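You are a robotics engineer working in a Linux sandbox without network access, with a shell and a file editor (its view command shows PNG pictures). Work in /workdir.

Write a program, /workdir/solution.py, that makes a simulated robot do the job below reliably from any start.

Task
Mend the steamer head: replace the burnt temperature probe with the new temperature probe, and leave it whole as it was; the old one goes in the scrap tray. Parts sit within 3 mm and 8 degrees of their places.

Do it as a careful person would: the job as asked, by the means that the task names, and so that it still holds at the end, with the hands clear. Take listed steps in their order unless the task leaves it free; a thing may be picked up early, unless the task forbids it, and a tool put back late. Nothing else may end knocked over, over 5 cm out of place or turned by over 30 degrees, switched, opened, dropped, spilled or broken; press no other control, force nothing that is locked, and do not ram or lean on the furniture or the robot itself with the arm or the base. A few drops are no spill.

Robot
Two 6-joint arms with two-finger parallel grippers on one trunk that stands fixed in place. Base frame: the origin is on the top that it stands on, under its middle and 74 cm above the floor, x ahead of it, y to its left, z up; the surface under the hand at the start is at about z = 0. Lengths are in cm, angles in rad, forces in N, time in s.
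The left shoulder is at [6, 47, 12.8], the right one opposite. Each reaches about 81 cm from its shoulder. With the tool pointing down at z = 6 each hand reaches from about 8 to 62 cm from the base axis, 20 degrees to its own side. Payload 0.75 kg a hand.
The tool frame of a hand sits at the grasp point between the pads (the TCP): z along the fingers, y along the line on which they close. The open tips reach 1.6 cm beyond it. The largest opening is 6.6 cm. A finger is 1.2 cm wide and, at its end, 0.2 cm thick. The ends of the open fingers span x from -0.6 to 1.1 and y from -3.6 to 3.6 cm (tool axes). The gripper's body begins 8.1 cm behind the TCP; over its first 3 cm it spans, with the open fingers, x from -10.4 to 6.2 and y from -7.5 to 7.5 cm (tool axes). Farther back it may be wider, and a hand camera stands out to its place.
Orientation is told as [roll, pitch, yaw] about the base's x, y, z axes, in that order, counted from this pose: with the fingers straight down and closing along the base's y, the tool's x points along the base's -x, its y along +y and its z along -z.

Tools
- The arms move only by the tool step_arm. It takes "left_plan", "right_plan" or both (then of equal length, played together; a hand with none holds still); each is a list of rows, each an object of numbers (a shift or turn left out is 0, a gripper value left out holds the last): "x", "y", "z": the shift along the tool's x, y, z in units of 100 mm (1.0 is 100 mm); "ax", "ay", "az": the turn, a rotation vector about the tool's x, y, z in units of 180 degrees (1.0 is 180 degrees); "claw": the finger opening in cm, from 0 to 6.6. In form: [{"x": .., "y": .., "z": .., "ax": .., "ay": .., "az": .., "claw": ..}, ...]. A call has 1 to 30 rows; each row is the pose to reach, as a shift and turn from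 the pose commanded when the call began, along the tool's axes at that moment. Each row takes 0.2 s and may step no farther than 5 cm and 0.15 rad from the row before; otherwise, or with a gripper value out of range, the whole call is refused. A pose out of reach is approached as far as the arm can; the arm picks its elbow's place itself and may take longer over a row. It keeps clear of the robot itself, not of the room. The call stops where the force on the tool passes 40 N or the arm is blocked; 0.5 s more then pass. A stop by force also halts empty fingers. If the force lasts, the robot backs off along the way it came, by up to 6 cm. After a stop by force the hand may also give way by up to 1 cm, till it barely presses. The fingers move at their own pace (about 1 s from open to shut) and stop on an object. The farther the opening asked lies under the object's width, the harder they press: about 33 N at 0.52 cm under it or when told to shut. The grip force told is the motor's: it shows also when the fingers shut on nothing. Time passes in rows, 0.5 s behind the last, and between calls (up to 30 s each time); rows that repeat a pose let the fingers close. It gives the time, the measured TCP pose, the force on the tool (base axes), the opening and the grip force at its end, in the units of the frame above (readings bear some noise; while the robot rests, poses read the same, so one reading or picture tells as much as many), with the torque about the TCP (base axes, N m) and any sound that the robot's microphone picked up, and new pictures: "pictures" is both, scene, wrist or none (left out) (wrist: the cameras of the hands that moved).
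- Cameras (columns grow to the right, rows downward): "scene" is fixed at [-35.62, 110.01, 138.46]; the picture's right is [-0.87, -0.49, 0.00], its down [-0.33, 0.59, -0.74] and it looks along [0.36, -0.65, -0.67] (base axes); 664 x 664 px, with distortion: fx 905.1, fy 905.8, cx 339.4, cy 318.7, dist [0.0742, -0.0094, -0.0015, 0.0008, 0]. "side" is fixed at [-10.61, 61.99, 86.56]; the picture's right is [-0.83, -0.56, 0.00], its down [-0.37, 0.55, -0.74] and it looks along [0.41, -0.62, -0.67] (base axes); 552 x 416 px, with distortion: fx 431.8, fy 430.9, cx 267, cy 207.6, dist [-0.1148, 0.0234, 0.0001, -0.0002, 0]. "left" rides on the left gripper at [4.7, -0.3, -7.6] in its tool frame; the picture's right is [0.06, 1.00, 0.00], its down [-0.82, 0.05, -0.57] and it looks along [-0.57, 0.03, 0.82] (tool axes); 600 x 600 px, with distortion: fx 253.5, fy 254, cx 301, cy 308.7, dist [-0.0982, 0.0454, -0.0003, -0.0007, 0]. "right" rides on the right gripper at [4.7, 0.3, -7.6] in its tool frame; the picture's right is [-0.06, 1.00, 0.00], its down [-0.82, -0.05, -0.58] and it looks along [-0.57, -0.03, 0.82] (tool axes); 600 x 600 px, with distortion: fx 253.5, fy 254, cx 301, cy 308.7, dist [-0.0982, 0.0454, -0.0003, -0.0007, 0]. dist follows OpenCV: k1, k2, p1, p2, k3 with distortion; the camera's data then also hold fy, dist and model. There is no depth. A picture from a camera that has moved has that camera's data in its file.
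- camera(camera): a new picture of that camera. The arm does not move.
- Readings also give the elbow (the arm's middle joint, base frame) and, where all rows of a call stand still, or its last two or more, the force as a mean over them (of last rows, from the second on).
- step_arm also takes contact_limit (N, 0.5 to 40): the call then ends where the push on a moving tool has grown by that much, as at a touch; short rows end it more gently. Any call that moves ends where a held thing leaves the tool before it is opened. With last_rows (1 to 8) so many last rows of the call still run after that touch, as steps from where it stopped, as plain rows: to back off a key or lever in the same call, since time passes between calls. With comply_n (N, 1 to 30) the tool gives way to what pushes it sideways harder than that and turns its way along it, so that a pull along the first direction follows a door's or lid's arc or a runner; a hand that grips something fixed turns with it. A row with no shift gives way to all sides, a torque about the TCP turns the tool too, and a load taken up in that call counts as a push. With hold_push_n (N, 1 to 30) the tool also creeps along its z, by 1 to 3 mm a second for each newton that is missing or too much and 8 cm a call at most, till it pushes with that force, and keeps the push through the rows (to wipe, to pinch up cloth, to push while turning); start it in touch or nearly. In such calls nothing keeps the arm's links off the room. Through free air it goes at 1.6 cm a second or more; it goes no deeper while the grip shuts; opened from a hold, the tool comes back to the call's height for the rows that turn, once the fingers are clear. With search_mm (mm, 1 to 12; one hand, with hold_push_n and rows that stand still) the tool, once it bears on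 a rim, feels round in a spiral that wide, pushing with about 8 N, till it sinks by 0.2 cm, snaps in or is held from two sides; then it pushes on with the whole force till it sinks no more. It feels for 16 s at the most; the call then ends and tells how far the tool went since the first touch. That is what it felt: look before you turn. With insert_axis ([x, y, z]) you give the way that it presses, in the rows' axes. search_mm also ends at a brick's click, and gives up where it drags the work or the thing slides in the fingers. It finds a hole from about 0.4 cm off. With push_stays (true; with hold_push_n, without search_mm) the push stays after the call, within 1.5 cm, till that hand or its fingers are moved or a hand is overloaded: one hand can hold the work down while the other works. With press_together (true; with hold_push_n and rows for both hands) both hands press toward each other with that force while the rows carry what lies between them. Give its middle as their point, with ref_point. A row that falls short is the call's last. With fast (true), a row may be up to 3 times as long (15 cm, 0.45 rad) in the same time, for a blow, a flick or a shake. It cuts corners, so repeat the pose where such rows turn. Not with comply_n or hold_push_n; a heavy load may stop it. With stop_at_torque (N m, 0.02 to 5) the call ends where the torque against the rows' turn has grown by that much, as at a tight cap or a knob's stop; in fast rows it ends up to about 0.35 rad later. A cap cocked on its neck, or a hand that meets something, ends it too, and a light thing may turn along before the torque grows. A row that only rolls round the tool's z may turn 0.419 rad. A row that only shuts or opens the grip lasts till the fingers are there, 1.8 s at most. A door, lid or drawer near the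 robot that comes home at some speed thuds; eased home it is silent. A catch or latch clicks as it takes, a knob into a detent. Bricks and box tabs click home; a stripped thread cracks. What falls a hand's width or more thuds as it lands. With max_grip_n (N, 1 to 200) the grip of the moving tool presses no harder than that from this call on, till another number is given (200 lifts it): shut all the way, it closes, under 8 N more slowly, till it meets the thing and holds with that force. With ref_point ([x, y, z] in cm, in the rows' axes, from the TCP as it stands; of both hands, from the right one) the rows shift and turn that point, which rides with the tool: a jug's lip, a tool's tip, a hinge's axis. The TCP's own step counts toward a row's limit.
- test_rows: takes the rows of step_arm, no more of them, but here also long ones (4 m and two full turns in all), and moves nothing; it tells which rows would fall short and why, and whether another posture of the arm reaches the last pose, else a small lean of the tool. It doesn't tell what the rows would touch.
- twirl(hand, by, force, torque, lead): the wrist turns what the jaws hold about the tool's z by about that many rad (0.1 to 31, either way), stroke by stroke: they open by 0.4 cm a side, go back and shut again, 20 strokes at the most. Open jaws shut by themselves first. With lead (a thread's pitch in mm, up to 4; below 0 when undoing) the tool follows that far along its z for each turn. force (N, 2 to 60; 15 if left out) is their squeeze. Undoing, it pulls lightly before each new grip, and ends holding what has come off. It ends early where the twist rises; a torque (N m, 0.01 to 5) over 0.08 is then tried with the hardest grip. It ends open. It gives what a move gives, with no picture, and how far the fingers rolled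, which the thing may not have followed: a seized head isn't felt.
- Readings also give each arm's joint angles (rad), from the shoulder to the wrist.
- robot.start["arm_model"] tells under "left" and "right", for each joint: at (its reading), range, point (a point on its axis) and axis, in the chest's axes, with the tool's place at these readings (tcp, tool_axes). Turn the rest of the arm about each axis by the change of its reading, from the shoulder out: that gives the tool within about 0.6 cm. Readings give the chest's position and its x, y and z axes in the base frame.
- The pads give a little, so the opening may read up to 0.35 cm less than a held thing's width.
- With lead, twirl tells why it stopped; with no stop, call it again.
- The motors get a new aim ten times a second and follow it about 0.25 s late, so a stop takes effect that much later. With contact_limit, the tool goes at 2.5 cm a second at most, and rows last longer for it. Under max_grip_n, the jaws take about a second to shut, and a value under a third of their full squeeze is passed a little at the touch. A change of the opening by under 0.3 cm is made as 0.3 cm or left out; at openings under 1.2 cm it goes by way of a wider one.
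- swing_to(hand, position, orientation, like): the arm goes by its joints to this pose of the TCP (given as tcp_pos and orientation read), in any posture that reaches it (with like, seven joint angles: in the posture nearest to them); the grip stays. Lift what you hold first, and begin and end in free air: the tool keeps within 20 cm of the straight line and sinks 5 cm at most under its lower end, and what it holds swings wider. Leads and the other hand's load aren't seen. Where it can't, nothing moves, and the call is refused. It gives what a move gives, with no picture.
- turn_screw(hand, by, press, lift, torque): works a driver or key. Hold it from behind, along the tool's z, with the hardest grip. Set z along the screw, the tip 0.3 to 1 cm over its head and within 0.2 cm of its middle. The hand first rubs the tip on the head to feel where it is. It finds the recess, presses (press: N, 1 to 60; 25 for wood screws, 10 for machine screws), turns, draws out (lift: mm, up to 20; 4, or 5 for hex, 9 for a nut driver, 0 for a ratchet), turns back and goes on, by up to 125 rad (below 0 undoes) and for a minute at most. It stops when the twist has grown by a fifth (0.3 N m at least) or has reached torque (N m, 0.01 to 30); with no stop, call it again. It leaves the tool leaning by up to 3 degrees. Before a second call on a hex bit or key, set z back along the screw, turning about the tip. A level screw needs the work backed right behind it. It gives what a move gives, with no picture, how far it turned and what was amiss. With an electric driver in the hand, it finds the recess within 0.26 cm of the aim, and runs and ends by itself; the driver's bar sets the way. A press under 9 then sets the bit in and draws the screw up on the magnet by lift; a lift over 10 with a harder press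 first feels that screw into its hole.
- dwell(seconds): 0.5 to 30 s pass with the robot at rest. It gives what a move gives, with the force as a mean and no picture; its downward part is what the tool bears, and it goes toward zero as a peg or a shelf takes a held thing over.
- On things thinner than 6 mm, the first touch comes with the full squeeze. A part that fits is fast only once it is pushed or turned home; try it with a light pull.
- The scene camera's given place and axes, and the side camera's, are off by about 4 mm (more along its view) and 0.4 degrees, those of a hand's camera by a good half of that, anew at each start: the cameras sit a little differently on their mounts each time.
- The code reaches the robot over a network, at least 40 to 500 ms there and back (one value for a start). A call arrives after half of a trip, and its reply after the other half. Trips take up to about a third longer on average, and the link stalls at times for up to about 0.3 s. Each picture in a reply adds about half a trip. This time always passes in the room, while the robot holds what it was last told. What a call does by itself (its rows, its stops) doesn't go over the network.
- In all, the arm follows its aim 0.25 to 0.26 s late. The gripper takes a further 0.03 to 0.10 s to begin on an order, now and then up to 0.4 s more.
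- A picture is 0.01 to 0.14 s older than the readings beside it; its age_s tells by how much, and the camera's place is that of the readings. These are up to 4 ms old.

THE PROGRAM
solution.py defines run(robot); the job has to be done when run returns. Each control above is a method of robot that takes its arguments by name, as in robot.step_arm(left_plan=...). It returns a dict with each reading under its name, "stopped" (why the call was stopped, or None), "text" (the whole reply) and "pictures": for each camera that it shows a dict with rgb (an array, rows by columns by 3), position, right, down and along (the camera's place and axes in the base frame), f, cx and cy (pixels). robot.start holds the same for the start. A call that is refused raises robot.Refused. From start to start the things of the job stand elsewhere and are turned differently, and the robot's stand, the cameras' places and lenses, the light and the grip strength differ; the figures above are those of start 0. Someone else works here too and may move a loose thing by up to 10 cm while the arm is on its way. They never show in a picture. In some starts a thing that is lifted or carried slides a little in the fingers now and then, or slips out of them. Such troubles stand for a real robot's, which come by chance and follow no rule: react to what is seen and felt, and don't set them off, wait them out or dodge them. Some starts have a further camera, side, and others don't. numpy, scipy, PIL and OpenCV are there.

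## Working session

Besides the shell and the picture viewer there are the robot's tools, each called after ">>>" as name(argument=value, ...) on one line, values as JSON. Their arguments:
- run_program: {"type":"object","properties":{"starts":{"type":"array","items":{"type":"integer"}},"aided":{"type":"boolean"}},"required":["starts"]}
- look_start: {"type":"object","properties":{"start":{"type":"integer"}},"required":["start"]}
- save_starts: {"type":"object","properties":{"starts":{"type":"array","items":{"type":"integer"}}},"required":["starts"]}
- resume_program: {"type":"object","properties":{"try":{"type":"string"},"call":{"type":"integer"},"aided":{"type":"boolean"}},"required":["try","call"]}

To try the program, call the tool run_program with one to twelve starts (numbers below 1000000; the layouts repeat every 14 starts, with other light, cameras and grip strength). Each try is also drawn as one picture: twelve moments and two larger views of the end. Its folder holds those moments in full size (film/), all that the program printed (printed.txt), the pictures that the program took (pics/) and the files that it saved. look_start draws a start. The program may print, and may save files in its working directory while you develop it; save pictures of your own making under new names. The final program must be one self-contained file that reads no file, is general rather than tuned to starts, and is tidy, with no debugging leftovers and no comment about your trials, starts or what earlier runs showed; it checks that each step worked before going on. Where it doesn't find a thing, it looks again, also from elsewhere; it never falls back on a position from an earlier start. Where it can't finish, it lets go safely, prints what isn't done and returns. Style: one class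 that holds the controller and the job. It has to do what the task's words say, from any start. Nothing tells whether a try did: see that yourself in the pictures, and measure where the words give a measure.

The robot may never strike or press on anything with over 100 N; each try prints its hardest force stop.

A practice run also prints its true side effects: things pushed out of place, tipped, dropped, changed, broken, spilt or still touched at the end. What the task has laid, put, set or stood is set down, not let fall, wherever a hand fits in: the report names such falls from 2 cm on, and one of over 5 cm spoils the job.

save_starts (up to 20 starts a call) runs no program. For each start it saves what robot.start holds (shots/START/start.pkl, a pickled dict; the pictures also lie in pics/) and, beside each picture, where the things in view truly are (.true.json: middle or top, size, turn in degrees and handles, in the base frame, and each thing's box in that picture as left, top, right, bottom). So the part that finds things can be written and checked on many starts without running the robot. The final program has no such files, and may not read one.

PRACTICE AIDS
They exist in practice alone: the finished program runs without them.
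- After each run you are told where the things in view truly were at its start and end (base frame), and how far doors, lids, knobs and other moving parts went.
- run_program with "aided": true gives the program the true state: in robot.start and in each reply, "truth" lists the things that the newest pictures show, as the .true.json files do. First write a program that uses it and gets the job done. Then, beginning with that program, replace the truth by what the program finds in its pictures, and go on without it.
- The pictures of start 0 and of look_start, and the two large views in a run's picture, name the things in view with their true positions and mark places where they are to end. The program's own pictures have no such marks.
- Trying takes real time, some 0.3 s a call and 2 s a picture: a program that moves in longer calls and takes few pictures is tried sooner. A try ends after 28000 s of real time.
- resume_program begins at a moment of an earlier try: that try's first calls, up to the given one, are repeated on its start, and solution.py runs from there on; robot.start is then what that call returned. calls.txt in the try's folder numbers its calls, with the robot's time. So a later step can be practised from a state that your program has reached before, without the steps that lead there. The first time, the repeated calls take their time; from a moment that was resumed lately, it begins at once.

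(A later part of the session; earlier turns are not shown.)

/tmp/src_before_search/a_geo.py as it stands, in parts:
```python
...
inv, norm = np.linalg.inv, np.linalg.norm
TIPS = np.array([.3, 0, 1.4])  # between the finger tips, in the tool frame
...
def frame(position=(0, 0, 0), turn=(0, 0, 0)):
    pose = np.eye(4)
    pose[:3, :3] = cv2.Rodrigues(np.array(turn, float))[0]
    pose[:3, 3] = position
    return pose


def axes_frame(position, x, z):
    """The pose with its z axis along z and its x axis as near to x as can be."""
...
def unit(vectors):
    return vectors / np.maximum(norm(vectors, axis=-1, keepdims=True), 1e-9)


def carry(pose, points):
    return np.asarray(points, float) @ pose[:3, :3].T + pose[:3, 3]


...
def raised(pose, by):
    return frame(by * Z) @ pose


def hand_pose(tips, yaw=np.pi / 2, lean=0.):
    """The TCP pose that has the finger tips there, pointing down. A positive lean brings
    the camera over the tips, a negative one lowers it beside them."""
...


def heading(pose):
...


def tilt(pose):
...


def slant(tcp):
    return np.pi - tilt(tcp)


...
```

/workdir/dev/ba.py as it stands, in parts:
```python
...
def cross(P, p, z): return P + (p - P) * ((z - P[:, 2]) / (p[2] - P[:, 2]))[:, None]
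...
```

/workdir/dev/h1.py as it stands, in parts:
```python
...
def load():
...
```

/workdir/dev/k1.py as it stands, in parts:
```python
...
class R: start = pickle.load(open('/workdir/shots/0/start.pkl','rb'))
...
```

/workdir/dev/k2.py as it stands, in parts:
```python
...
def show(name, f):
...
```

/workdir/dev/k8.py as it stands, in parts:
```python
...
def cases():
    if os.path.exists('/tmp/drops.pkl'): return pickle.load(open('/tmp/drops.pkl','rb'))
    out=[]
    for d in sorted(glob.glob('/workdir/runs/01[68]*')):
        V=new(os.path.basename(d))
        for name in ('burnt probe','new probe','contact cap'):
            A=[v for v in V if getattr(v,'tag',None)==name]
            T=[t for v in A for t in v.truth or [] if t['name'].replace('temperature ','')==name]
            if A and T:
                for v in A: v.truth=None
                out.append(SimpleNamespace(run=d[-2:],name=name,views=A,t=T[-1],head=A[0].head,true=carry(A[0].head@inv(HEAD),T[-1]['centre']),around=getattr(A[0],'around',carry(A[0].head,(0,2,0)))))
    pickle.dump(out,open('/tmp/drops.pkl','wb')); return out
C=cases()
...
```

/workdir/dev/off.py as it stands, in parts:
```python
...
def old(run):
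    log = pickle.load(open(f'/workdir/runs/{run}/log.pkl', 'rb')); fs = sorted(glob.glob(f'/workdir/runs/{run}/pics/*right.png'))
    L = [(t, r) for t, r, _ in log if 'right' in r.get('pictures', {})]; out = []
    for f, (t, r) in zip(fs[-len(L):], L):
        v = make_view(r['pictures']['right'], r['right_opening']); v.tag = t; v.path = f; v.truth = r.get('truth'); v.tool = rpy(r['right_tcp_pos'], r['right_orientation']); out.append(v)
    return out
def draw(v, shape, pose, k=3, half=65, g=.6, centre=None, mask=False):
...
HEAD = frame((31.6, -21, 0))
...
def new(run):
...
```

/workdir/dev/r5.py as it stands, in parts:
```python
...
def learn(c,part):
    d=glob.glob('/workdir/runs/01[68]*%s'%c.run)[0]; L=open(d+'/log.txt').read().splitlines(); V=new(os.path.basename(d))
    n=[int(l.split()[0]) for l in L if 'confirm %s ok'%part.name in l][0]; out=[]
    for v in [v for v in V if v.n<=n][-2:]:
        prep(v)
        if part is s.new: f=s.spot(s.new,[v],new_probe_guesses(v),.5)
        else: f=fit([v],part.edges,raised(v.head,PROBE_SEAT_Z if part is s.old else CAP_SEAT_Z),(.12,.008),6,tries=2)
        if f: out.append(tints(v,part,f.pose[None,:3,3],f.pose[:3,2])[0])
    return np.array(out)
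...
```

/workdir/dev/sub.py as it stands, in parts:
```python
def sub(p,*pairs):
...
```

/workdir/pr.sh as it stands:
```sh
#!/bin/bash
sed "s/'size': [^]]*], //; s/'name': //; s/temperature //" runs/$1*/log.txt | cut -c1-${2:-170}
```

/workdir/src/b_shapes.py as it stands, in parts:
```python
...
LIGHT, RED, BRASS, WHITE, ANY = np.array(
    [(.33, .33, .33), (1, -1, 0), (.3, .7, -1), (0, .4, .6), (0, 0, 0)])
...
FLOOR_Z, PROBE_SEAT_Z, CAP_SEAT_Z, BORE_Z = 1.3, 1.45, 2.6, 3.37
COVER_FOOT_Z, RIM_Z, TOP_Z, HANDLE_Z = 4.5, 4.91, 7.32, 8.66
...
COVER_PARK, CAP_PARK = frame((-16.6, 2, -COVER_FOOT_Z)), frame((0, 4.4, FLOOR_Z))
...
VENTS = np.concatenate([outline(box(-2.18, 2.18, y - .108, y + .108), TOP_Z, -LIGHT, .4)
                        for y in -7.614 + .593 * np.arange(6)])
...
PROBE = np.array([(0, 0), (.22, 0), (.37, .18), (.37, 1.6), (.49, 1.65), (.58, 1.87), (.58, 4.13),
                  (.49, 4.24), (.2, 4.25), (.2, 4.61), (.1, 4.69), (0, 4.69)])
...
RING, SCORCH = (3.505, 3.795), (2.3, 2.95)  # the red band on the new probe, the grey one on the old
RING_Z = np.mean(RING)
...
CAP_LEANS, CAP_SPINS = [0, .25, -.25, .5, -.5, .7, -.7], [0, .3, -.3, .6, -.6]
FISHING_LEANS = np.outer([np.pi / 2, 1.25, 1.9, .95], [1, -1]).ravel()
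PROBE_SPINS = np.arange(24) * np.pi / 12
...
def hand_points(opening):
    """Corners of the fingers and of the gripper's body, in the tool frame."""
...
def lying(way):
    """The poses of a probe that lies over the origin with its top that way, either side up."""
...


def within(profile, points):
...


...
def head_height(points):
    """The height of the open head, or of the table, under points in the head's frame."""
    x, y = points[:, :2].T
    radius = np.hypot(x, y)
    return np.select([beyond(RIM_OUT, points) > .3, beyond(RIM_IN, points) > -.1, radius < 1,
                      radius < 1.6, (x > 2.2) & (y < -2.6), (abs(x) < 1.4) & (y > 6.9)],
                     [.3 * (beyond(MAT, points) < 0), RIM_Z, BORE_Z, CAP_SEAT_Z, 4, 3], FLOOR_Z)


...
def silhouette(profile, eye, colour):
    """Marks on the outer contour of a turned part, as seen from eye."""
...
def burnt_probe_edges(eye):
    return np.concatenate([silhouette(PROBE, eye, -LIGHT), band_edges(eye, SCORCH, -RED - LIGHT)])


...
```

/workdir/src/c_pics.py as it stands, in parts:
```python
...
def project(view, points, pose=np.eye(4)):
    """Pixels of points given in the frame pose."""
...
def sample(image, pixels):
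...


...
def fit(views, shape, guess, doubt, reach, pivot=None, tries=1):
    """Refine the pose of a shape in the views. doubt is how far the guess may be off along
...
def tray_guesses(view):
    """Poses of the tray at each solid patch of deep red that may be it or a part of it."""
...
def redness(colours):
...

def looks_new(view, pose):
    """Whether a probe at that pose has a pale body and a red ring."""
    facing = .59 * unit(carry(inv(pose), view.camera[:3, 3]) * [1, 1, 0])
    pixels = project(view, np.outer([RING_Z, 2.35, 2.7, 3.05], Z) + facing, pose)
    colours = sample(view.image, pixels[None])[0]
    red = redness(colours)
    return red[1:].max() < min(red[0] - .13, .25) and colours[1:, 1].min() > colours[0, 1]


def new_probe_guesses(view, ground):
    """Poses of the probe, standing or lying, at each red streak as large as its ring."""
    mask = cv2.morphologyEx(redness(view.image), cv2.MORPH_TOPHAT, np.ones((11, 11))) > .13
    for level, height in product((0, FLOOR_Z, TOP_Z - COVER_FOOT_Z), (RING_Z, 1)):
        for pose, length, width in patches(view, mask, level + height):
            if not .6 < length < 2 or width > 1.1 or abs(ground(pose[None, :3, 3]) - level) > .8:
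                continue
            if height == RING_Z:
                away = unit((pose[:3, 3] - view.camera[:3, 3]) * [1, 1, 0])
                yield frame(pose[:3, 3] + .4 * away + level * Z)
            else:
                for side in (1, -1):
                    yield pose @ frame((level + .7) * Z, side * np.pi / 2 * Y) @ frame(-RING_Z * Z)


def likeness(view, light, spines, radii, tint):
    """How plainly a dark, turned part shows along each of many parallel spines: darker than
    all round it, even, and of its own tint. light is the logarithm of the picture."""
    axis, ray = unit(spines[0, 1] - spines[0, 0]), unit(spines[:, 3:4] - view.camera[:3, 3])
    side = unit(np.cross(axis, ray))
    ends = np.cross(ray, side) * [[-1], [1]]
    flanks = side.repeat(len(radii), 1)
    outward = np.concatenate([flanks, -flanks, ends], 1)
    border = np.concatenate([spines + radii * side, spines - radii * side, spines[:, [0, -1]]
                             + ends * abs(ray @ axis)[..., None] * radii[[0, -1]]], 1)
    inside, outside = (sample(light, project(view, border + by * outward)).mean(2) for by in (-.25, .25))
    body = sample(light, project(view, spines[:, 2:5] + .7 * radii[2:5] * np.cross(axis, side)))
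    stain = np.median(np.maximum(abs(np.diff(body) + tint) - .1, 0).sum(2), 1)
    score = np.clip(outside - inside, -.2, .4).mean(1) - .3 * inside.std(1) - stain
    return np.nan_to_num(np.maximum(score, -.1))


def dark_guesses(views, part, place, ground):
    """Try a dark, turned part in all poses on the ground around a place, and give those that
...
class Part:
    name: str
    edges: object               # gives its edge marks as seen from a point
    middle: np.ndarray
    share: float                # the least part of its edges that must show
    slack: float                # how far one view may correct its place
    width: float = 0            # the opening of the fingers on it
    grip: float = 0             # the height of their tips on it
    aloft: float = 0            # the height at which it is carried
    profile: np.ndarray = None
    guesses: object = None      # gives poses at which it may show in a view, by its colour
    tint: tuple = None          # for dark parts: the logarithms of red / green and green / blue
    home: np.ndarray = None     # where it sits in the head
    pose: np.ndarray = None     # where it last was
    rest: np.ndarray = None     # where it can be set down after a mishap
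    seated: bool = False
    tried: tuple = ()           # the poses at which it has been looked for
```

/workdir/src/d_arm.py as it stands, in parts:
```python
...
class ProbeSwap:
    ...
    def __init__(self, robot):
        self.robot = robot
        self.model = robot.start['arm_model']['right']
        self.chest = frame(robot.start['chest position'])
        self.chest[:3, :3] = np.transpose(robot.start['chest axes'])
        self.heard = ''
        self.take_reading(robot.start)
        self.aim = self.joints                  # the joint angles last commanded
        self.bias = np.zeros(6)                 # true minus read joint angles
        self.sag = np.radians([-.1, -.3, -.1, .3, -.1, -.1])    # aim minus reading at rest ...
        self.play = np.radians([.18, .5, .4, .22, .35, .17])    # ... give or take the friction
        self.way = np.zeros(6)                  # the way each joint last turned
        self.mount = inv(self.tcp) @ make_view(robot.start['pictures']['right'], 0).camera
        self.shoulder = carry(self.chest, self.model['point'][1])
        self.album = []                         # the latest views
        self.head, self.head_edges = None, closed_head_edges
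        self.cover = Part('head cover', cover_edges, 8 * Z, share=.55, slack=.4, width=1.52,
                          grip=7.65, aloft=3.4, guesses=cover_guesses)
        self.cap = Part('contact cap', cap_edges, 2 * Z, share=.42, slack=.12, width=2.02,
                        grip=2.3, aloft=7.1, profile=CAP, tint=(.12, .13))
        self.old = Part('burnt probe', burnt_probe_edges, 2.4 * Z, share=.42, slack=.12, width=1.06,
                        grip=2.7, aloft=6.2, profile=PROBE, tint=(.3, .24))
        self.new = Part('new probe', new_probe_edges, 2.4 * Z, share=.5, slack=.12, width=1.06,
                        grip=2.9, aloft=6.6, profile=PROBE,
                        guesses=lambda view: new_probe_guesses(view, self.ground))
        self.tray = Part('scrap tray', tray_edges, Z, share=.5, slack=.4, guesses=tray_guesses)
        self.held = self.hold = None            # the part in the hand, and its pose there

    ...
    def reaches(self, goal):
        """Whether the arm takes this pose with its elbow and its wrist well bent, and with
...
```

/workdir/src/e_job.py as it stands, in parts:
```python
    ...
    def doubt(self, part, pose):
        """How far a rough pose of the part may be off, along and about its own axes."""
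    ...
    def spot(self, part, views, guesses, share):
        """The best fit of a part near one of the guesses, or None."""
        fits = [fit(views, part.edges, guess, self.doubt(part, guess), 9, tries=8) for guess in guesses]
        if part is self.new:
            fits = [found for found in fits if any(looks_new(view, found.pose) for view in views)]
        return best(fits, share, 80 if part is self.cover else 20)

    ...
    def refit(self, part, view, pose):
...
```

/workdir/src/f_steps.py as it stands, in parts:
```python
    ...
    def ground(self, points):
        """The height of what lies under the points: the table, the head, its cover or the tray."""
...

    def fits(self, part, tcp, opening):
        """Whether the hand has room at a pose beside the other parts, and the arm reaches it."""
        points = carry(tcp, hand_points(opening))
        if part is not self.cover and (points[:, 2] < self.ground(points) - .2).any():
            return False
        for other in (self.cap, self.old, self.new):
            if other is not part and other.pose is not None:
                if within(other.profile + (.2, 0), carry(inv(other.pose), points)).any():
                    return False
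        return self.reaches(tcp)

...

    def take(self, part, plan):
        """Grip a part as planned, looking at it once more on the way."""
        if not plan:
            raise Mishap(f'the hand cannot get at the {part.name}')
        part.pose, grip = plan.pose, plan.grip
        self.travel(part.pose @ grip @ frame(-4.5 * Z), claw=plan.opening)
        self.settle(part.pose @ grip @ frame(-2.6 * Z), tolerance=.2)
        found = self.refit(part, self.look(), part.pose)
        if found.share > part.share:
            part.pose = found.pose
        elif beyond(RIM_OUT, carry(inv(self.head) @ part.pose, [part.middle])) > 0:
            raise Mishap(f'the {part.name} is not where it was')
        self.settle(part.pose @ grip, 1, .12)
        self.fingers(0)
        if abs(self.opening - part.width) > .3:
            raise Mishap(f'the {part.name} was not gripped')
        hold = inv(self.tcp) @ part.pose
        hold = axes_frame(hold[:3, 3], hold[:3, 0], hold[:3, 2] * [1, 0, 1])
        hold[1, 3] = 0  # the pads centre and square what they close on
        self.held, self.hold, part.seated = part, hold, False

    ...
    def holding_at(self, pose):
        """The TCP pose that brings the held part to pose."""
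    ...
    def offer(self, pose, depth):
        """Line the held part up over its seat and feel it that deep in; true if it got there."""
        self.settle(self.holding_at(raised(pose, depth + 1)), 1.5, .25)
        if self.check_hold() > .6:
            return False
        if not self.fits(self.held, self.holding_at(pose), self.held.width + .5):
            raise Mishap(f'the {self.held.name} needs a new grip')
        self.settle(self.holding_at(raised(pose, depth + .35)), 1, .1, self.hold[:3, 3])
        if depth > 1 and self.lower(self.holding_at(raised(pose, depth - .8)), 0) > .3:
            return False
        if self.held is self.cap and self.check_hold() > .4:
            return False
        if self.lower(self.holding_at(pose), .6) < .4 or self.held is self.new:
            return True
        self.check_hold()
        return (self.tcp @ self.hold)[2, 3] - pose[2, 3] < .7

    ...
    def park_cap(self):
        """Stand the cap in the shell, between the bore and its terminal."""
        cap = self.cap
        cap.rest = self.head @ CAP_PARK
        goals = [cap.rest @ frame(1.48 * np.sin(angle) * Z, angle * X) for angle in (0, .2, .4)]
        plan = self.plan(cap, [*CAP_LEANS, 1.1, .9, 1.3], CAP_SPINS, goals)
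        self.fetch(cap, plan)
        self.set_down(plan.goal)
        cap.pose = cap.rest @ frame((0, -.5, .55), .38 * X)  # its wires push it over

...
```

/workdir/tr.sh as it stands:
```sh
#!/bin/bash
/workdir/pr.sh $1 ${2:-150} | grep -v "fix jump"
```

```bash
cd /workdir && for s in 38 39 40; do echo "== $s"; ./tr.sh 019_start$s 175 | grep -A60 -m1 DROP | grep -v "lowered\|hold \|pressed" | head -42 | sed 's/temperature //'; done
```

```text
== 38
 50 DROP contact cap [ 31.61 -19.41   8.94] tilt 0 
 52 MISHAP a part slipped out of the fingers
 59 confirm contact cap NO [0.11, 0.15] [ 31.69 -19.21   4.6 ] tilt 0 yaw -89 | true@59 [31.6, -21.0, 4.8] 6 -88.0
 63 confirm contact cap ok [0.71, 0.66] [ 31.59 -20.92   4.77] tilt 6 yaw -88 | true@63 [31.6, -21.0, 4.8] 6 -88.0
 68 taken contact cap 2.01 slant 0.12 yaw 1.59 [ 31.59 -20.91   4.76] tilt 7 yaw -88 | true@68 [31.6, -21.0, 4.8] 6 -88.0
 85 confirm contact cap ok [0.67, 0.59] [ 31.84 -17.37   3.75] tilt 20 yaw -91 | true@85 [31.8, -17.3, 3.7] 20 -91.0
 85 ==== put the burnt probe in the scrap tray t 157.9
101 confirm scrap tray ok [0.96, 0.99] [ 23.67 -44.09   0.9 ] tilt 0 yaw -10 | true@101 [23.3, -44.0, 1.1] 0 -100.0
106 confirm burnt probe ok [0.63, 0.55] [ 31.58 -20.98   3.84] tilt 0 yaw -90 | true@106 [31.6, -21.0, 3.8] 0 173.0
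111 taken burnt probe 1.05 slant 0.00 yaw 1.58 [ 31.57 -20.99   3.86] tilt 0 yaw -88 | true@111 [31.6, -21.0, 3.8] 0 173.0
126 confirm scrap tray ok [0.96, 0.98] [ 23.78 -44.1    0.91] tilt 0 yaw -10 | true@126 [23.4, -44.0, 1.1] 0 -100.0
130 confirm burnt probe ok [0.65, 0.76] [ 23.91 -43.97   2.49] tilt 0 yaw -89 | true@130 [23.4, -43.9, 2.8] 0 172.0
130 ==== put in the new probe t 252.2
136 confirm new probe ok [0.62, 0.64] [37.1   0.32  1.88] tilt 0 yaw -89 | true@136 [37.4, 0.1, 2.4] 0 154.0
145 taken new probe 1.05 slant 0.30 yaw 1.62 [37.12  0.32  2.01] tilt 0 yaw -86 | true@145 [37.4, 0.1, 2.4] 1 154.0
173 confirm new probe ok [0.69, 0.73] [ 31.64 -20.94   3.78] tilt 0 yaw -90 | true@173 [31.6, -21.0, 3.8] 0 150.0
173 ==== press on the contact cap t 336.0
179 confirm contact cap ok [0.7, 0.6] [ 31.84 -17.36   3.75] tilt 19 yaw -91 | true@179 [31.8, -17.3, 3.7] 20 -91.0
184 taken contact cap 2.01 slant 0.34 yaw 1.54 [ 31.84 -17.38   3.74] tilt 20 yaw -91 | true@184 [31.9, -17.3, 3.7] 20 -91.0
188 DROP contact cap [ 31.63 -18.04   8.9 ] tilt 0 
190 MISHAP a part slipped out of the fingers
197 confirm contact cap NO [0.19, 0.24] [ 31.64 -18.04   3.3 ] tilt 0 yaw -89 | true@197 [33.4, -18.7, 2.9] 97 83.0
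203 confirm contact cap NO [0.19, 0.2] [ 31.6 -20.8   4.6] tilt 0 yaw -90 | true@203 [33.4, -18.7, 2.9] 97 83.0
213 confirm contact cap ok [0.68, 0.6] [ 33.45 -18.63   2.67] tilt 96 yaw 76 | true@213 [33.4, -18.7, 2.9] 97 83.0
213 MISHAP the hand cannot get at the contact cap
220 confirm contact cap ok [0.68, 0.58] [ 33.44 -18.65   2.71] tilt 96 yaw 78 | true@220 [33.4, -18.7, 2.9] 97 83.0
220 MISHAP the hand cannot get at the contact cap
227 confirm contact cap ok [0.61, 0.6] [ 33.44 -18.66   2.71] tilt 95 yaw 78 | true@227 [33.4, -18.7, 2.9] 97 83.0
227 MISHAP the hand cannot get at the contact cap
234 confirm contact cap ok [0.64, 0.59] [ 33.44 -18.64   2.69] tilt 96 yaw 80 | true@234 [33.4, -18.7, 2.9] 97 83.0
234 MISHAP the hand cannot get at the contact cap
240 end t 492.6
== 39
 81 DROP burnt probe [ 26.63 -40.06   8.71] tilt 1 
 83 MISHAP a part slipped out of the fingers
 90 confirm scrap tray ok [0.94, 0.92] [ 25.67 -43.08   0.98] tilt 0 yaw 12 | true@90 [25.2, -42.8, 1.1] 0 -78.0
 94 confirm burnt probe NO [0.03, 0.04] [ 25.98 -42.06   2.75] tilt 0 yaw -89 | true@94 [22.6, -43.0, 1.0] 90 16.0
194 confirm burnt probe ok [0.43, 0.5] [26.63 -1.97  1.39] tilt 1 yaw -89 | true@121 [22.6, -43.0, 1.0] 90 16.0
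197 MISHAP the burnt probe is not where it was
204 confirm scrap tray ok [0.87, 0.91] [ 25.67 -43.05   0.88] tilt 1 yaw 12 | true@204 [25.2, -42.8, 1.1] 0 -78.0
209 confirm burnt probe ok [0.42, 0.5] [26.62 -1.97  1.44] tilt 1 yaw -89 | true@206 [22.6, -43.0, 1.0] 90 16.0
212 MISHAP the burnt probe is not where it was
219 confirm scrap tray ok [0.87, 0.9] [ 25.71 -43.08   0.86] tilt 1 yaw 12 | true@219 [25.2, -42.8, 1.1] 0 -78.0
224 confirm burnt probe ok [0.39, 0.47] [26.65 -1.96  1.7 ] tilt 1 yaw -93 | true@221 [22.6, -43.0, 1.0] 90 16.0
227 MISHAP the burnt probe is not where it was
234 confirm scrap tray ok [0.9, 0.93] [ 25.67 -43.09   0.9 ] tilt 1 yaw 12 | true@234 [25.2, -42.8, 1.1] 0 -78.0
239 confirm burnt probe ok [0.35, 0.51] [26.61 -2.    1.45] tilt 1 yaw -96 | true@236 [22.6, -43.0, 1.0] 90 16.0
244 MISHAP the burnt probe is not where it was
250 end t 645.5
== 40
 85 DROP burnt probe [ 32.78 -40.13   8.56] tilt 1 
 87 MISHAP a part slipped out of the fingers
 94 confirm scrap tray ok [0.88, 0.86] [ 33.05 -46.5    0.93] tilt 1 yaw 40 | true@94 [32.9, -46.4, 1.1] 0 -51.0
 99 confirm burnt probe NO [0.03, 0.08] [ 32.85 -42.38   2.75] tilt 0 yaw -89 | true@99 [29.7, -44.0, 1.0] 90 -45.0
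197 confirm burnt probe ok [0.49, 0.51] [26.41  8.8   1.31] tilt 1 yaw -89 | true@154 [29.7, -44.0, 1.0] 90 -45.0
206 taken burnt probe 1.05 slant 0.30 yaw 1.54 [26.4   8.8   1.43] tilt 1 yaw -90 | true@154 [29.7, -44.0, 1.0] 90 -45.0
226 confirm scrap tray ok [0.86, 0.86] [ 33.47 -46.55   0.84] tilt 1 yaw 40 | true@226 [33.1, -46.3, 1.1] 0 -50.0
230 confirm burnt probe NO [0.31, 0.36] [ 33.28 -46.35   1.99] tilt 1 yaw -89 | true@230 [29.8, -44.0, 1.0] 90 -45.0
256 confirm burnt probe NO [0.21, 0.35] [ 27.55 -45.42   2.36] tilt 37 yaw -156 | true@256 [29.8, -44.0, 1.0] 90 -45.0
334 confirm burnt probe NO [0.37, 0.31] [ 30.43 -44.2   -0.08] tilt 88 yaw -53 | true@334 [29.8, -44.0, 1.0] 90 -45.0
340 confirm burnt probe ok [0.44, 0.46] [ 50.58 -22.82   0.62] tilt 93 yaw -227 | true@339 [29.8, -44.0, 1.0] 90 -45.0
346 MISHAP the burnt probe is not where it was
353 confirm scrap tray ok [0.87, 0.87] [ 33.19 -46.46   0.87] tilt 2 yaw 39 | true@353 [33.1, -46.3, 1.1] 0 -50.0
358 confirm burnt probe ok [0.5, 0.42] [ 51.11 -22.29   1.04] tilt 93 yaw -261 | true@357 [29.8, -44.0, 1.0] 90 -45.0
363 MISHAP the burnt probe is not where it was
370 confirm scrap tray ok [0.85, 0.87] [ 33.2  -46.45   0.89] tilt 1 yaw 40 | true@370 [33.1, -46.3, 1.1] 0 -50.0
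375 confirm burnt probe NO [0.43, 0.37] [ 51.11 -22.29   1.04] tilt 93 yaw -259 | true@372 [29.8, -44.0, 1.0] 90 -45.0
437 confirm burnt probe NO [0.18, 0.19] [ 27.04 -15.49   5.21] tilt 68 yaw -98 | true@430 [29.8, -44.0, 1.0] 90 -45.0
479 confirm burnt probe ok [0.52, 0.35] [ 27.98 -45.29   2.13] tilt 31 yaw -160 | true@479 [29.8, -44.0, 1.0] 90 -45.0
479 ==== put in the new probe t 1304.7
485 confirm new probe ok [0.7, 0.67] [ 33.33 -46.39   2.39] tilt 1 yaw -89 | true@485 [32.9, -46.3, 2.8] 1 -170.0
490 taken new probe 1.05 slant 0.28 yaw 1.47 [ 33.25 -46.43   2.52] tilt 1 yaw -95 | true@490 [32.9, -46.3, 2.8] 1 -171.0
493 DROP new probe [ 32.97 -43.28   8.65] tilt 1 
495 MISHAP a part slipped out of the fingers
502 confirm new probe NO [0.23, 0.2] [ 32.68 -41.21   2.75] tilt 0 yaw -89 | true@502 [36.3, -48.7, 1.0] 90 121.0
508 confirm new probe ok [0.58, 0.69] [ 36.63 -48.75   0.18] tilt 87 yaw -58 | true@508 [36.3, -48.7, 1.0] 90 121.0
514 confirm head cover ok [0.85, 0.92] [ 15.15 -18.64   2.27] tilt 0 yaw -90 | true@514 [15.2, -18.4, 2.2] 0 -90.0
514 MISHAP the hand cannot get at the new probe
522 confirm new probe ok [0.49, 0.7] [ 36.62 -48.68   0.04] tilt 86 yaw -56 | true@522 [36.3, -48.7, 1.0] 90 121.0
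528 confirm head cover ok [0.85, 0.92] [ 15.17 -18.64   2.29] tilt 0 yaw -90 | true@528 [15.2, -18.4, 2.2] 0 -90.0
528 MISHAP the hand cannot get at the new probe
536 confirm new probe ok [0.6, 0.68] [ 36.66 -48.74   0.21] tilt 88 yaw -58 | true@536 [36.3, -48.7, 1.0] 90 121.0
542 confirm head cover ok [0.86, 0.92] [ 15.15 -18.63   2.28] tilt 0 yaw -90 | true@542 [15.2, -18.4, 2.2] 0 -90.0
542 MISHAP the hand cannot get at the new probe
550 confirm new probe ok [0.49, 0.7] [ 36.58 -48.7    0.11] tilt 86 yaw -56 | true@550 [36.3, -48.7, 1.0] 90 121.0
556 confirm head cover ok [0.86, 0.93] [ 15.17 -18.63   2.26] tilt 0 yaw -90 | true@556 [15.2, -18.4, 2.2] 0 -90.0
556 MISHAP the hand cannot get at the new probe
562 end t 1487.0
```

```bash
cd /workdir/dev && python3 - <<'EOF'
from off import *
ims=[]
for run,ns,p in (('019_start38',(232,234),(33.4,-18.7,2.9)),('019_start39',(92,94),(22.6,-43,1)),('019_start40',(97,99),(29.7,-44,1)),('019_start41',None,(33.8,-23.7,1.9)),('019_start42',None,(34.1,-18.4,1.9))):
    V=new(run); L=open('/workdir/runs/'+run+'/log.txt').read().splitlines()
    n=ns[1] if ns else [int(l.split()[0]) for l in L if 'confirm new probe ok' in l][-1]
    for v in [v for v in V if v.n<=n][-2:]:
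        uv=project(v,carry(v.head@inv(HEAD),p)); im=draw(v,lambda e:VENTS[:1],frame((0,0,-99)),k=1.4,half=80,centre=np.round(uv).clip(0,600)); cv2.putText(im,run[-2:],(2,14),0,.45,(255,255,0)); ims.append(im)
show(ims,4)
EOF
cd ..; for s in 41 42; do ./tr.sh 019_start$s 175 | grep -A6 "DROP new" | sed 's/temperature //'; done
```

```text
130 DROP new probe [ 31.7  -19.39   8.84] tilt 0 
132 MISHAP a part slipped out of the fingers
139 confirm new probe NO [0.21, 0.4] [ 31.67 -21.37   5.72] tilt 0 yaw -90 | true@139 [33.8, -23.7, 1.9] 90 145.0
143 confirm new probe NO [0.23, 0.26] [ 31.6 -21.    3.8] tilt 0 yaw -90 | true@143 [33.8, -23.7, 1.9] 90 145.0
149 confirm new probe ok [0.67, 0.72] [ 33.79 -23.6    1.85] tilt 92 yaw -35 | true@149 [33.8, -23.7, 1.9] 90 145.0
155 confirm head cover ok [0.86, 0.94] [ 15.08 -18.59   2.31] tilt 0 yaw -90 | true@155 [15.3, -18.6, 2.2] 0 -90.0
155 MISHAP the hand cannot get at the new probe
160 DROP new probe [ 32.26 -20.11   8.64] tilt 0 
162 MISHAP a part slipped out of the fingers
169 confirm new probe NO [0.3, 0.28] [ 31.09 -21.44   5.72] tilt 0 yaw -89 | true@169 [34.1, -18.4, 1.9] 90 177.0
173 confirm new probe NO [0.33, 0.28] [ 31.6 -21.    3.8] tilt 0 yaw -90 | true@173 [34.1, -18.4, 1.9] 90 177.0
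179 confirm new probe ok [0.51, 0.78] [ 34.08 -18.37   1.88] tilt 92 yaw -183 | true@179 [34.1, -18.4, 1.9] 90 177.0
185 confirm head cover ok [0.86, 0.93] [ 15.   -18.76   2.25] tilt 0 yaw -90 | true@185 [15.1, -18.5, 2.2] 0 -90.0
185 MISHAP the hand cannot get at the new probe
```

View /tmp/m.png

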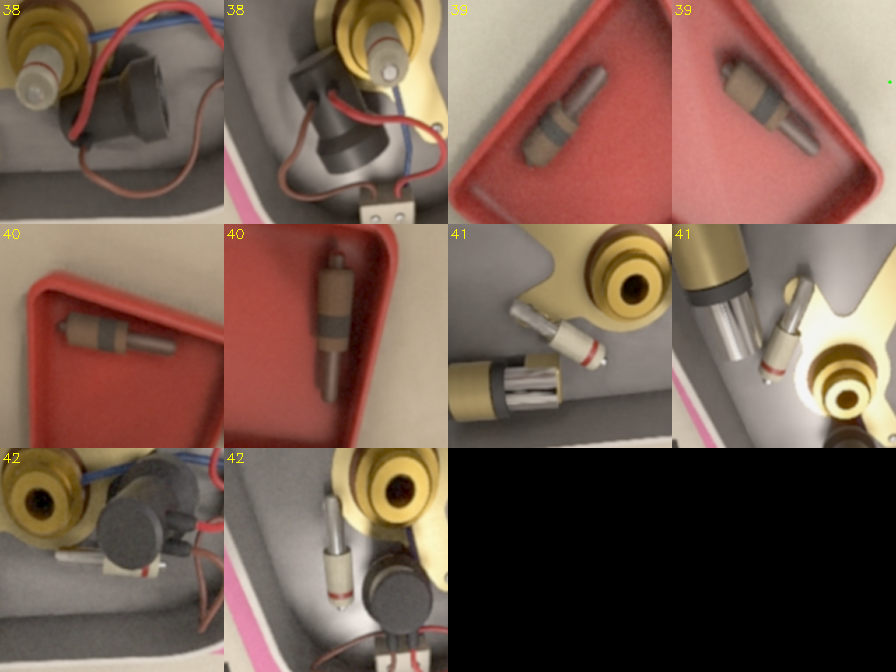

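```bash
cd /workdir/dev && python3 - <<'EOF'
from off import *
V=new('019_start41'); L=open('/workdir/runs/019_start41/log.txt').read().splitlines()
n=[int(l.split()[0]) for l in L if 'confirm new probe NO' in l][0]
W=[v for v in V if v.n<=n][-2:]; ims=[]
for z in (2.6,3.6):
  for v in W:
    xs=np.arange(-7,7,.04); ys=np.arange(10.5,-10,-.04); P=np.stack(np.broadcast_arrays(xs,ys[:,None],z),-1)
    im=(255*(sample(v.image,project(v,P,v.head)).clip(0,255)/255)**.7).astype(np.uint8)
    for x in range(-6,7,2): im[::3,int((x+7)/.04)]=(0,255,0)
    for y in range(-8,11,2): im[int((10.5-y)/.04),::3]=(0,255,0)
    ims.append(im); print(carry(inv(v.head),v.camera[:3,3]))
show(ims,4)
EOF
```

```text
[-6.59 -1.08 19.11]
[-0.88 -6.85 19.29]
[-6.59 -1.08 19.11]
[-0.88 -6.85 19.29]
```

View /tmp/m.png

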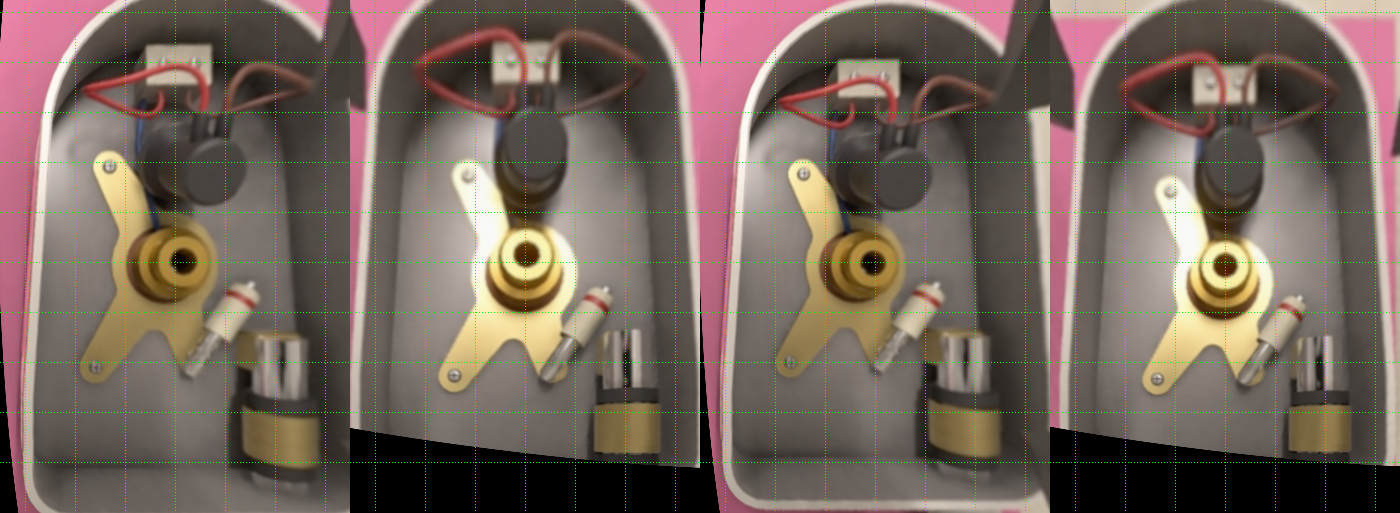

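```bash
cd /workdir/dev && cat > r9.py <<'EOF'
from k8 import *
import k1
s=k1.s; R={}
def stats(v,pose):
    facing = .59 * unit(carry(inv(pose), v.camera[:3, 3]) * [1, 1, 0])
    c=sample(v.image, project(v, np.outer([2.62,3.2,3.65,4],Z)+facing, pose)[None])[0]
    ref=np.percentile(v.image[v.free>0].mean(1),75); ray=unit(carry(inv(pose), v.camera[:3, 3])-3*Z)
    return [c[0].mean()/ref, c[1:].mean()/ref, c[0].mean()/c[1:].mean(), c[:,1].max()/ref, np.hypot(*ray[:2])]
for run in sorted(glob.glob('/workdir/runs/01[78]*')):
    L=open(run+'/log.txt').read().splitlines(); V=new(os.path.basename(run))
    for part in (s.old,s.new):
      for k,l in enumerate([l for l in L if 'confirm %s ok'%part.name in l][:2]):
        n=int(l.split()[0]); W=[v for v in V if v.n<=n][-2:]; p=np.array(l.split('] [')[1].split(']')[0].split(),float)
        hint=W[0].head@inv(HEAD)@frame(p-2.35*Z); r=fit(W,part.edges,hint,s.doubt(part,hint),9,tries=3)
        for v in W: R.setdefault((part.name,k),[]).append(stats(v,s.refit(part,v,r.pose).pose))
for c in C:
    if c.name=='burnt probe' and c.run in ('39','40','42','43'):
        s.head=c.head; s.cover.pose=c.head@COVER_PARK; V=[c.views[0],c.views[-1]]
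        f=s.spot(s.old,V,k1.dark_guesses(V,s.old,c.around,s.ground),.3)
        for v in V: R.setdefault('lying',[]).append(stats(v,s.refit(s.old,v,f.pose).pose))
for k,A in R.items(): A=np.array(A); print(k,len(A),A.min(0),A.max(0))
EOF
python3 r9.py
```

```text
('burnt probe', 0) 38 [0.05 0.13 0.34 0.14 0.43] [0.13 0.18 0.69 0.2  0.47]
('burnt probe', 1) 22 [0.06 0.15 0.4  0.14 0.27] [0.2  0.32 0.66 0.32 0.47]
('new probe', 0) 38 [0.53 0.47 1.02 0.55 0.38] [0.69 0.61 1.19 0.82 0.72]
('new probe', 1) 22 [0.29 0.36 0.78 0.48 0.42] [0.46 0.48 1.05 0.64 0.47]
lying 8 [0.18 0.26 0.61 0.26 0.89] [0.25 0.38 0.76 0.37 0.99]
```

```bash
cd /workdir && python3 - <<'EOF'
import sys; sys.path.insert(0,'dev')
from sub import sub
p='/workdir/src/c_pics.py'; s=open(p).read()
a=s.index('def looks_new'); b=s.index('def new_probe_guesses')
s=s[:a]+'''def colours_along(view, pose, heights):
    """The colours of a probe at these heights, on the side that faces the camera."""
    facing = .59 * unit(carry(inv(pose), view.camera[:3, 3]) * [1, 1, 0])
    return sample(view.image, project(view, np.outer(heights, Z) + facing, pose)[None])[0]


def looks_new(view, pose):
    """Whether a probe at that pose has a pale body and a red ring."""
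    colours = colours_along(view, pose, [RING_Z, 2.35, 2.7, 3.05])
    red = redness(colours)
    return red[1:].max() < min(red[0] - .13, .25) and colours[1:, 1].min() > colours[0, 1]


def looks_burnt(view, pose):
    """Whether a probe at that pose has a band that is dark, and darker than its body."""
    band, *body = colours_along(view, pose, [np.mean(SCORCH), 3.2, 3.6, 4]).mean(1)
    return band < min(.87 * np.mean(body), .35 * np.percentile(view.image[view.free > 0].mean(1), 75))


'''+s[b:]
open(p,'w').write(s)
sub('src/c_pics.py', "inside, outside = (sample(light, project(view, border + by * outward)).mean(2) for by in (-.25, .25))",
"inside, outside = (sample(light, project(view, border + by * outward))[..., 0] for by in (-.25, .25))",
"""along each of many parallel spines: darker than
    all round it, even, and of its own tint.""", """along each of many parallel spines: even, of its
    own tint, and darker in red than all round it.""",
"    tint: tuple = None ", "    looks: object = None        # tells whether it has the right colours at a pose in a view\n    tint: tuple = None ")
sub('src/b_shapes.py', "silhouette(PROBE, eye, -LIGHT), band_edges", "silhouette(PROBE, eye, -LIGHT - RED / 2),\n                           band_edges",
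"radius < 1.6, (x > 2.2) & (y < -2.6)", "radius < 1.5, (x > 2.7) & (y < -2.8)")
sub('src/d_arm.py', "profile=PROBE, tint=(.3, .24))", "profile=PROBE, looks=looks_burnt, tint=(.3, .24))",
"profile=PROBE,\n                        guesses", "profile=PROBE, looks=looks_new,\n                        guesses")
sub('src/e_job.py', """        if part is self.new:
            fits = [found for found in fits if any(looks_new(view, found.pose) for view in views)]""",
"""        if part.looks:
            fits = [found for found in fits if any(part.looks(view, found.pose) for view in views)]""")
p='/workdir/src/f_steps.py'; s=open(p).read()
a=s.index('    def fits('); b=s.index('    def take(')
s=s[:a]+'''    def clash(self, part, tcp, opening):
        """How many points of the fingers would lie in other things at a pose; those of the
        gripper's body count many times."""
        local = hand_points(opening)
        points = carry(tcp, local)
        inside = (points[:, 2] < self.ground(points) - .2) & (part is not self.cover)
        for other in (self.cap, self.old, self.new):
            if other is not part and other.pose is not None:
                inside |= within(other.profile + (.2, 0), carry(inv(other.pose), points))
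        return inside @ np.where(local[:, 2] < -5, 50, 1)

    def can_hold(self, part, tcp, room):
        return not self.clash(part, tcp, part.width + room) and self.reaches(tcp)

    def grips(self, part, leans, spins, goals):
        """The ways to grip a part and to hold it so at one of the goals, each with its effort.
        The hand's leans from the part's axis come in order of preference; spins are about it."""
        for (rank, lean), spin, shift in product(enumerate(leans), spins, (0, -.7, .7)):
            pose, turn, sideways = part.pose, frame(turn=spin * Z), abs(np.sin(lean))
            grip = hand_pose((part.grip + shift * sideways) * Z, lean=lean) @ frame(.42 * sideways * Z)
            if part.profile is PROBE:
                axis = pose[:3, 2]
                pose = axes_frame(pose[:3, 3], np.cross(axis, Z) + .1 * X * axis[2], axis) @ turn
            else:
                grip = turn @ grip
            if slant(pose @ grip) < 1 and -.55 < heading(pose @ grip) < 2.65:
                for goal, room in product(goals, (2, 1, .6)):
                    if slant(goal @ grip) < 1:
                        yield SimpleNamespace(
                            pose=pose, grip=grip, goal=goal, opening=part.width + room,
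                            effort=effort(pose @ grip) + effort(goal @ grip) + 2 * tilt(goal) ** 2
                            * (part is self.cap) + .2 * rank + abs(shift) + 2 / room)

    def plan(self, part, leans, spins, goals):
        """The easiest of the grips that have room, else of those that only graze; or None."""
        sunk = max(.6 - carry(part.pose, part.middle)[2], 0)  # far out, the arm stands higher than it reckons
        grips = sorted(self.grips(part, leans, spins, goals), key=lambda plan: plan.effort)
        for grazes, plan in product((0, 4, 10), grips):
            tcp = raised(plan.pose @ plan.grip, sunk)
            way = [tcp @ frame(-back * Z) for back in (0, 2, 4.5)]
            if (all(self.clash(part, pose, plan.opening) <= grazes for pose in way)
                    and all(map(self.reaches, [*way, raised(tcp, 6)]))
                    and self.can_hold(part, plan.goal @ plan.grip, 1)):
                return plan

'''+s[b:]
open(p,'w').write(s)
sub('src/f_steps.py', "if not self.fits(self.held, self.holding_at(pose), self.held.width + .5):", "if not self.can_hold(self.held, self.holding_at(pose), .5):",
"for angle in (0, .2, .4)]", "for angle in (0, .2, .4, .8)]", "[*CAP_LEANS, 1.1, .9, 1.3]", "[*CAP_LEANS, 1.1, .9, 1.3, 1.6]")
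EOF
cd dev; cat > k9.py <<'EOF'
from k8 import *
import k1,time,re
s=k1.s
def rep(name,part,f):
    t=time.time(); p=f()
    print(name,'NONE' if not p else 'take %.2f yaw %.2f goal slant %.2f yaw %.2f tilt %.2f op %.1f grip %.1f clash %d'%(slant(p.pose@p.grip),heading(p.pose@p.grip),slant(p.goal@p.grip),heading(p.goal@p.grip),tilt(p.goal),p.opening,carry(p.grip,TIPS)[2],s.clash(part,p.pose@p.grip,p.opening)),'%.1fs'%(time.time()-t))
if not os.path.exists('/tmp/poses.pkl'):
    D=[]
    for run,name,n,p in (('019_start38','contact cap',213,(33.4,-18.7,2.9)),('019_start41','new probe',149,(33.8,-23.7,1.9)),('019_start42','new probe',179,(34.1,-18.4,1.9)),('019_start39','burnt probe',94,(22.6,-43,1)),('019_start40','burnt probe',99,(29.7,-44,1))):
        V=[v for v in new(run) if v.n<=n][-2:]; q=carry(V[0].head@inv(HEAD),p); C.append(SimpleNamespace(run=run[-5:],name=name,views=V,head=V[0].head,true=q,around=q+[2,2,0],t=dict(tilt=90)))
    for c in C:
        if c.t['tilt']<30: continue
        s.head=c.head; s.cover.pose=c.head@COVER_PARK; part={'burnt probe':s.old,'new probe':s.new,'contact cap':s.cap}[c.name]; V=[c.views[0],c.views[-1]]
        f=s.spot(part,V,part.guesses(V[1]) if part.guesses else k1.dark_guesses(V,part,c.around,s.ground),.3)
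        if part is not s.cap: print(c.run,c.name,f and '%.2f %.0f err %.1f'%(f.share,f.hits,norm(carry(f.pose,part.middle)-c.true)),f and np.round([s.refit(part,v,f.pose).share for v in V],2))
        if f: D.append((c.run,c.name,HEAD@inv(c.head)@f.pose))
    pickle.dump(D,open('/tmp/poses.pkl','wb'))
s.head=HEAD; s.cover.pose=HEAD@COVER_PARK; rest=HEAD@CAP_PARK
for run,name,pose in sorted(pickle.load(open('/tmp/poses.pkl','rb')),key=lambda d:d[1]):
    s.cap.pose=rest@frame((0,-.5,.55),.38*X); s.old.pose=s.new.pose=None
    if name[0]=='c':
        s.cap.pose=pose; s.old.pose=raised(HEAD,PROBE_SEAT_Z); goals=[rest@frame(1.48*np.sin(a)*Z,a*X) for a in (0,.2,.4,.8)]
        rep(run+' cap %3.0f'%np.degrees(tilt(pose)),s.cap,lambda:s.plan(s.cap,[*CAP_LEANS,1.1,.9,1.3,1.6],CAP_SPINS,goals))
    elif name[0]=='n':
        s.new.pose=pose; bench=frame(carry(s.cover.pose,(0,6.3,TOP_Z)))
        rep(run+' new %s'%carry(pose,2.35*Z),s.new,lambda:s.plan(s.new,FISHING_LEANS,PROBE_SPINS,[bench@p for p in lying(-X)]))
EOF
rm -f /tmp/poses.pkl; python3 k9.py
```

```text
38 new probe 0.71 128 err 0.2 [0.66 0.77]
39 burnt probe 0.48 87 err 0.4 [0.61 0.58]
39 new probe 0.70 127 err 0.9 [0.73 0.7 ]
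40 burnt probe 0.61 113 err 0.5 [0.63 0.68]
40 new probe 0.66 122 err 0.7 [0.7  0.73]
41 new probe 0.68 120 err 0.2 [0.6  0.75]
42 burnt probe 0.76 141 err 0.2 [0.77 0.76]
42 new probe 0.66 121 err 0.1 [0.64 0.68]
43 burnt probe 0.64 118 err 0.5 [0.7  0.64]
43 new probe 0.35 65 err 22.6 [0.45 0.27]
44 burnt probe 0.44 78 err 22.2 [0.47 0.47]
44 new probe 0.60 109 err 0.1 [0.64 0.58]
45 new probe 0.78 142 err 0.7 [0.71 0.84]
art41 new probe 0.70 131 err 0.1 [0.69 0.72]
art42 new probe 0.62 114 err 0.1 [0.52 0.76]
art39 burnt probe 0.44 82 err 0.7 [0.47 0.49]
art40 burnt probe 0.37 70 err 0.9 [0.52 0.3 ]
21 cap  94 take 0.66 yaw 1.46 goal slant 0.80 yaw 1.57 tilt 0.80 op 2.6 grip 1.6 clash 0 0.2s
22 cap  58 take 0.33 yaw 1.51 goal slant 0.57 yaw 1.13 tilt 0.80 op 2.6 grip 1.5 clash 0 0.4s
38 cap  96 take 0.15 yaw 1.89 goal slant 0.80 yaw 1.57 tilt 0.80 op 4.0 grip 1.6 clash 2 0.3s
39 cap  89 take 0.85 yaw 1.54 goal slant 0.51 yaw 1.87 tilt 0.20 op 4.0 grip 2.1 clash 0 0.0s
40 cap  59 take 0.79 yaw 1.66 goal slant 0.25 yaw 1.57 tilt 0.00 op 4.0 grip 2.2 clash 0 0.0s
41 cap  61 take 0.81 yaw 1.47 goal slant 0.25 yaw 1.57 tilt 0.00 op 4.0 grip 2.2 clash 0 0.0s
42 cap  49 take 0.61 yaw 1.63 goal slant 0.25 yaw 1.57 tilt 0.00 op 4.0 grip 2.2 clash 0 0.0s
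43 cap  96 take 0.10 yaw 1.91 goal slant 0.80 yaw 1.57 tilt 0.80 op 2.6 grip 1.6 clash 0 0.2s
44 cap  96 take 0.45 yaw 1.61 goal slant 0.56 yaw 1.78 tilt 0.80 op 4.0 grip 2.2 clash 0 0.1s
45 cap  97 take 0.51 yaw 1.41 goal slant 0.56 yaw 1.36 tilt 0.80 op 4.0 grip 2.2 clash 0 0.1s
art38 cap  96 take 0.09 yaw 1.89 goal slant 0.80 yaw 1.57 tilt 0.80 op 3.0 grip 1.6 clash 0 0.2s
38 new [ 31.91 -13.11   3.55] take 0.27 yaw 0.10 goal slant 0.00 yaw -0.00 tilt 1.57 op 1.7 grip 2.9 clash 0 0.1s
39 new [25.08 -4.76 -0.2 ] take 0.06 yaw 0.06 goal slant 0.00 yaw -0.00 tilt 1.57 op 3.1 grip 2.9 clash 8 0.1s
40 new [30.32 -0.67 -0.11] take 0.09 yaw 0.09 goal slant 0.00 yaw -3.14 tilt 1.57 op 3.1 grip 2.9 clash 8 0.1s
41 new [ 32.34 -12.74   3.49] take 0.03 yaw -0.25 goal slant 0.00 yaw -0.00 tilt 1.57 op 3.1 grip 2.9 clash 4 0.2s
42 new [ 32.61 -24.92   1.93] take 0.42 yaw 0.64 goal slant 0.32 yaw -0.00 tilt 1.57 op 3.1 grip 2.8 clash 0 0.1s
43 new [ 29.42 -14.02   1.54] take 0.42 yaw 2.45 goal slant 0.32 yaw -0.00 tilt 1.57 op 2.1 grip 2.1 clash 10 0.3s
44 new [ 27.71 -18.47   1.92] take 0.27 yaw 1.40 goal slant 0.00 yaw -3.14 tilt 1.57 op 1.7 grip 2.9 clash 4 0.2s
45 new [30.87 -4.77 -0.09] take 0.12 yaw 1.71 goal slant 0.00 yaw -0.00 tilt 1.57 op 3.1 grip 2.9 clash 8 0.1s
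art41 new [ 33.79 -23.61   1.86] take 0.26 yaw 0.95 goal slant 0.00 yaw -3.14 tilt 1.57 op 1.7 grip 3.6 clash 3 0.2s
art42 new [ 34.07 -18.37   1.88] take 0.04 yaw 1.50 goal slant 0.00 yaw -3.14 tilt 1.57 op 2.1 grip 2.2 clash 10 0.3s
```

```bash
cd /workdir/dev && cat > r10.py <<'EOF'
from k8 import *
import k1
s=k1.s; ims=[]
D=[c for c in C if c.name[0]=='b' and c.run in ('44','39')]
for run,name,n,p in (('019_start39','burnt probe',94,(22.6,-43,1)),('019_start40','burnt probe',99,(29.7,-44,1))):
    V=[v for v in new(run) if v.n<=n][-2:]; q=carry(V[0].head@inv(HEAD),p); D.append(SimpleNamespace(run=run[-5:],name=name,views=V,head=V[0].head,true=q,around=q+[2,2,0]))
for c in D:
    s.head=c.head; s.cover.pose=c.head@COVER_PARK; part=s.old; V=[c.views[0],c.views[-1]]
    t=s.spot(s.tray,V[:1],tray_guesses(V[0]),.4); s.tray.pose=t and t.pose
    G=list(k1.dark_guesses(V,part,c.around,s.ground)); print([round(float(norm(carry(g,part.middle)-c.true)),1) for g in G])
    f=s.spot(part,V,G,.3)
    if not f: continue
    for v in V:
        r=s.refit(part,v,f.pose); r2=fit([v],part.edges,f.pose,(.4,.4,.4,.08,.08,.001),9,tries=8); ims+=[draw(v,part.edges,r.pose,k=2,half=50),draw(v,part.edges,r2.pose,k=2,half=50)]; print(c.run,'%.2f %.2f %.2f'%(f.share,r.share,r2.share),carry(r.pose,part.middle)-c.true,carry(r2.pose,part.middle)-c.true,f.pose[:3,2],r2.pose[:3,2])
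show(ims,4)
EOF
python3 r10.py
```

```text
[0.4, 0.2, 1.6, 2.5, 6.1, 6.1, 6.2, 1.0, 6.4, 6.2, 6.1, 6.3, 6.6, 2.1]
39 0.48 0.61 0.67 [ 0.25 -0.24 -0.05] [ 0.15 -0.12  0.4 ] [ 0.36 -0.93 -0.08] [ 0.36 -0.93 -0.04]
39 0.48 0.58 0.62 [ 0.35 -0.27 -0.04] [ 0.29 -0.25  0.41] [ 0.36 -0.93 -0.08] [ 0.36 -0.93 -0.04]
[22.9, 22.9, 22.6, 22.6, 22.5, 22.8, 23.2, 23.4, 22.0, 13.2, 14.4, 13.1, 6.9, 12.3]
44 0.44 0.47 0.50 [21.93 -3.14 -0.21] [21.9  -3.13 -0.13] [ 0.09 -0.95 -0.29] [ 0.07 -0.96 -0.26]
44 0.44 0.47 0.49 [21.9  -3.32 -0.23] [21.89 -3.34 -0.2 ] [ 0.09 -0.95 -0.29] [ 0.06 -0.96 -0.28]
[0.5, 1.6, 2.0, 0.4, 1.3, 0.9, 2.4, 1.6, 0.7, 3.8, 8.1, 8.1, 7.5, 1.9]
art39 0.45 0.55 0.54 [ 0.24 -0.12  0.42] [0.13 0.   0.89] [ 0.29 -0.96 -0.02] [ 0.26 -0.96 -0.01]
art39 0.45 0.50 0.55 [ 0.39 -0.52  0.27] [ 0.34 -0.67  0.78] [ 0.29 -0.96 -0.02] [ 0.27 -0.96 -0.  ]
[8.9, 10.3, 9.9, 10.7, 9.0, 6.7, 6.6, 0.4, 6.2, 8.2, 5.9, 0.3, 6.0, 1.6]
art40 0.38 0.64 0.66 [-0.06  0.32  0.8 ] [-0.04  0.28  0.71] [-0.68 -0.73 -0.08] [-0.68 -0.73 -0.06]
art40 0.38 0.18 0.32 [-0.08  0.69  0.97] [-0.74  0.47  0.65] [-0.68 -0.73 -0.08] [-0.76 -0.65 -0.02]
```

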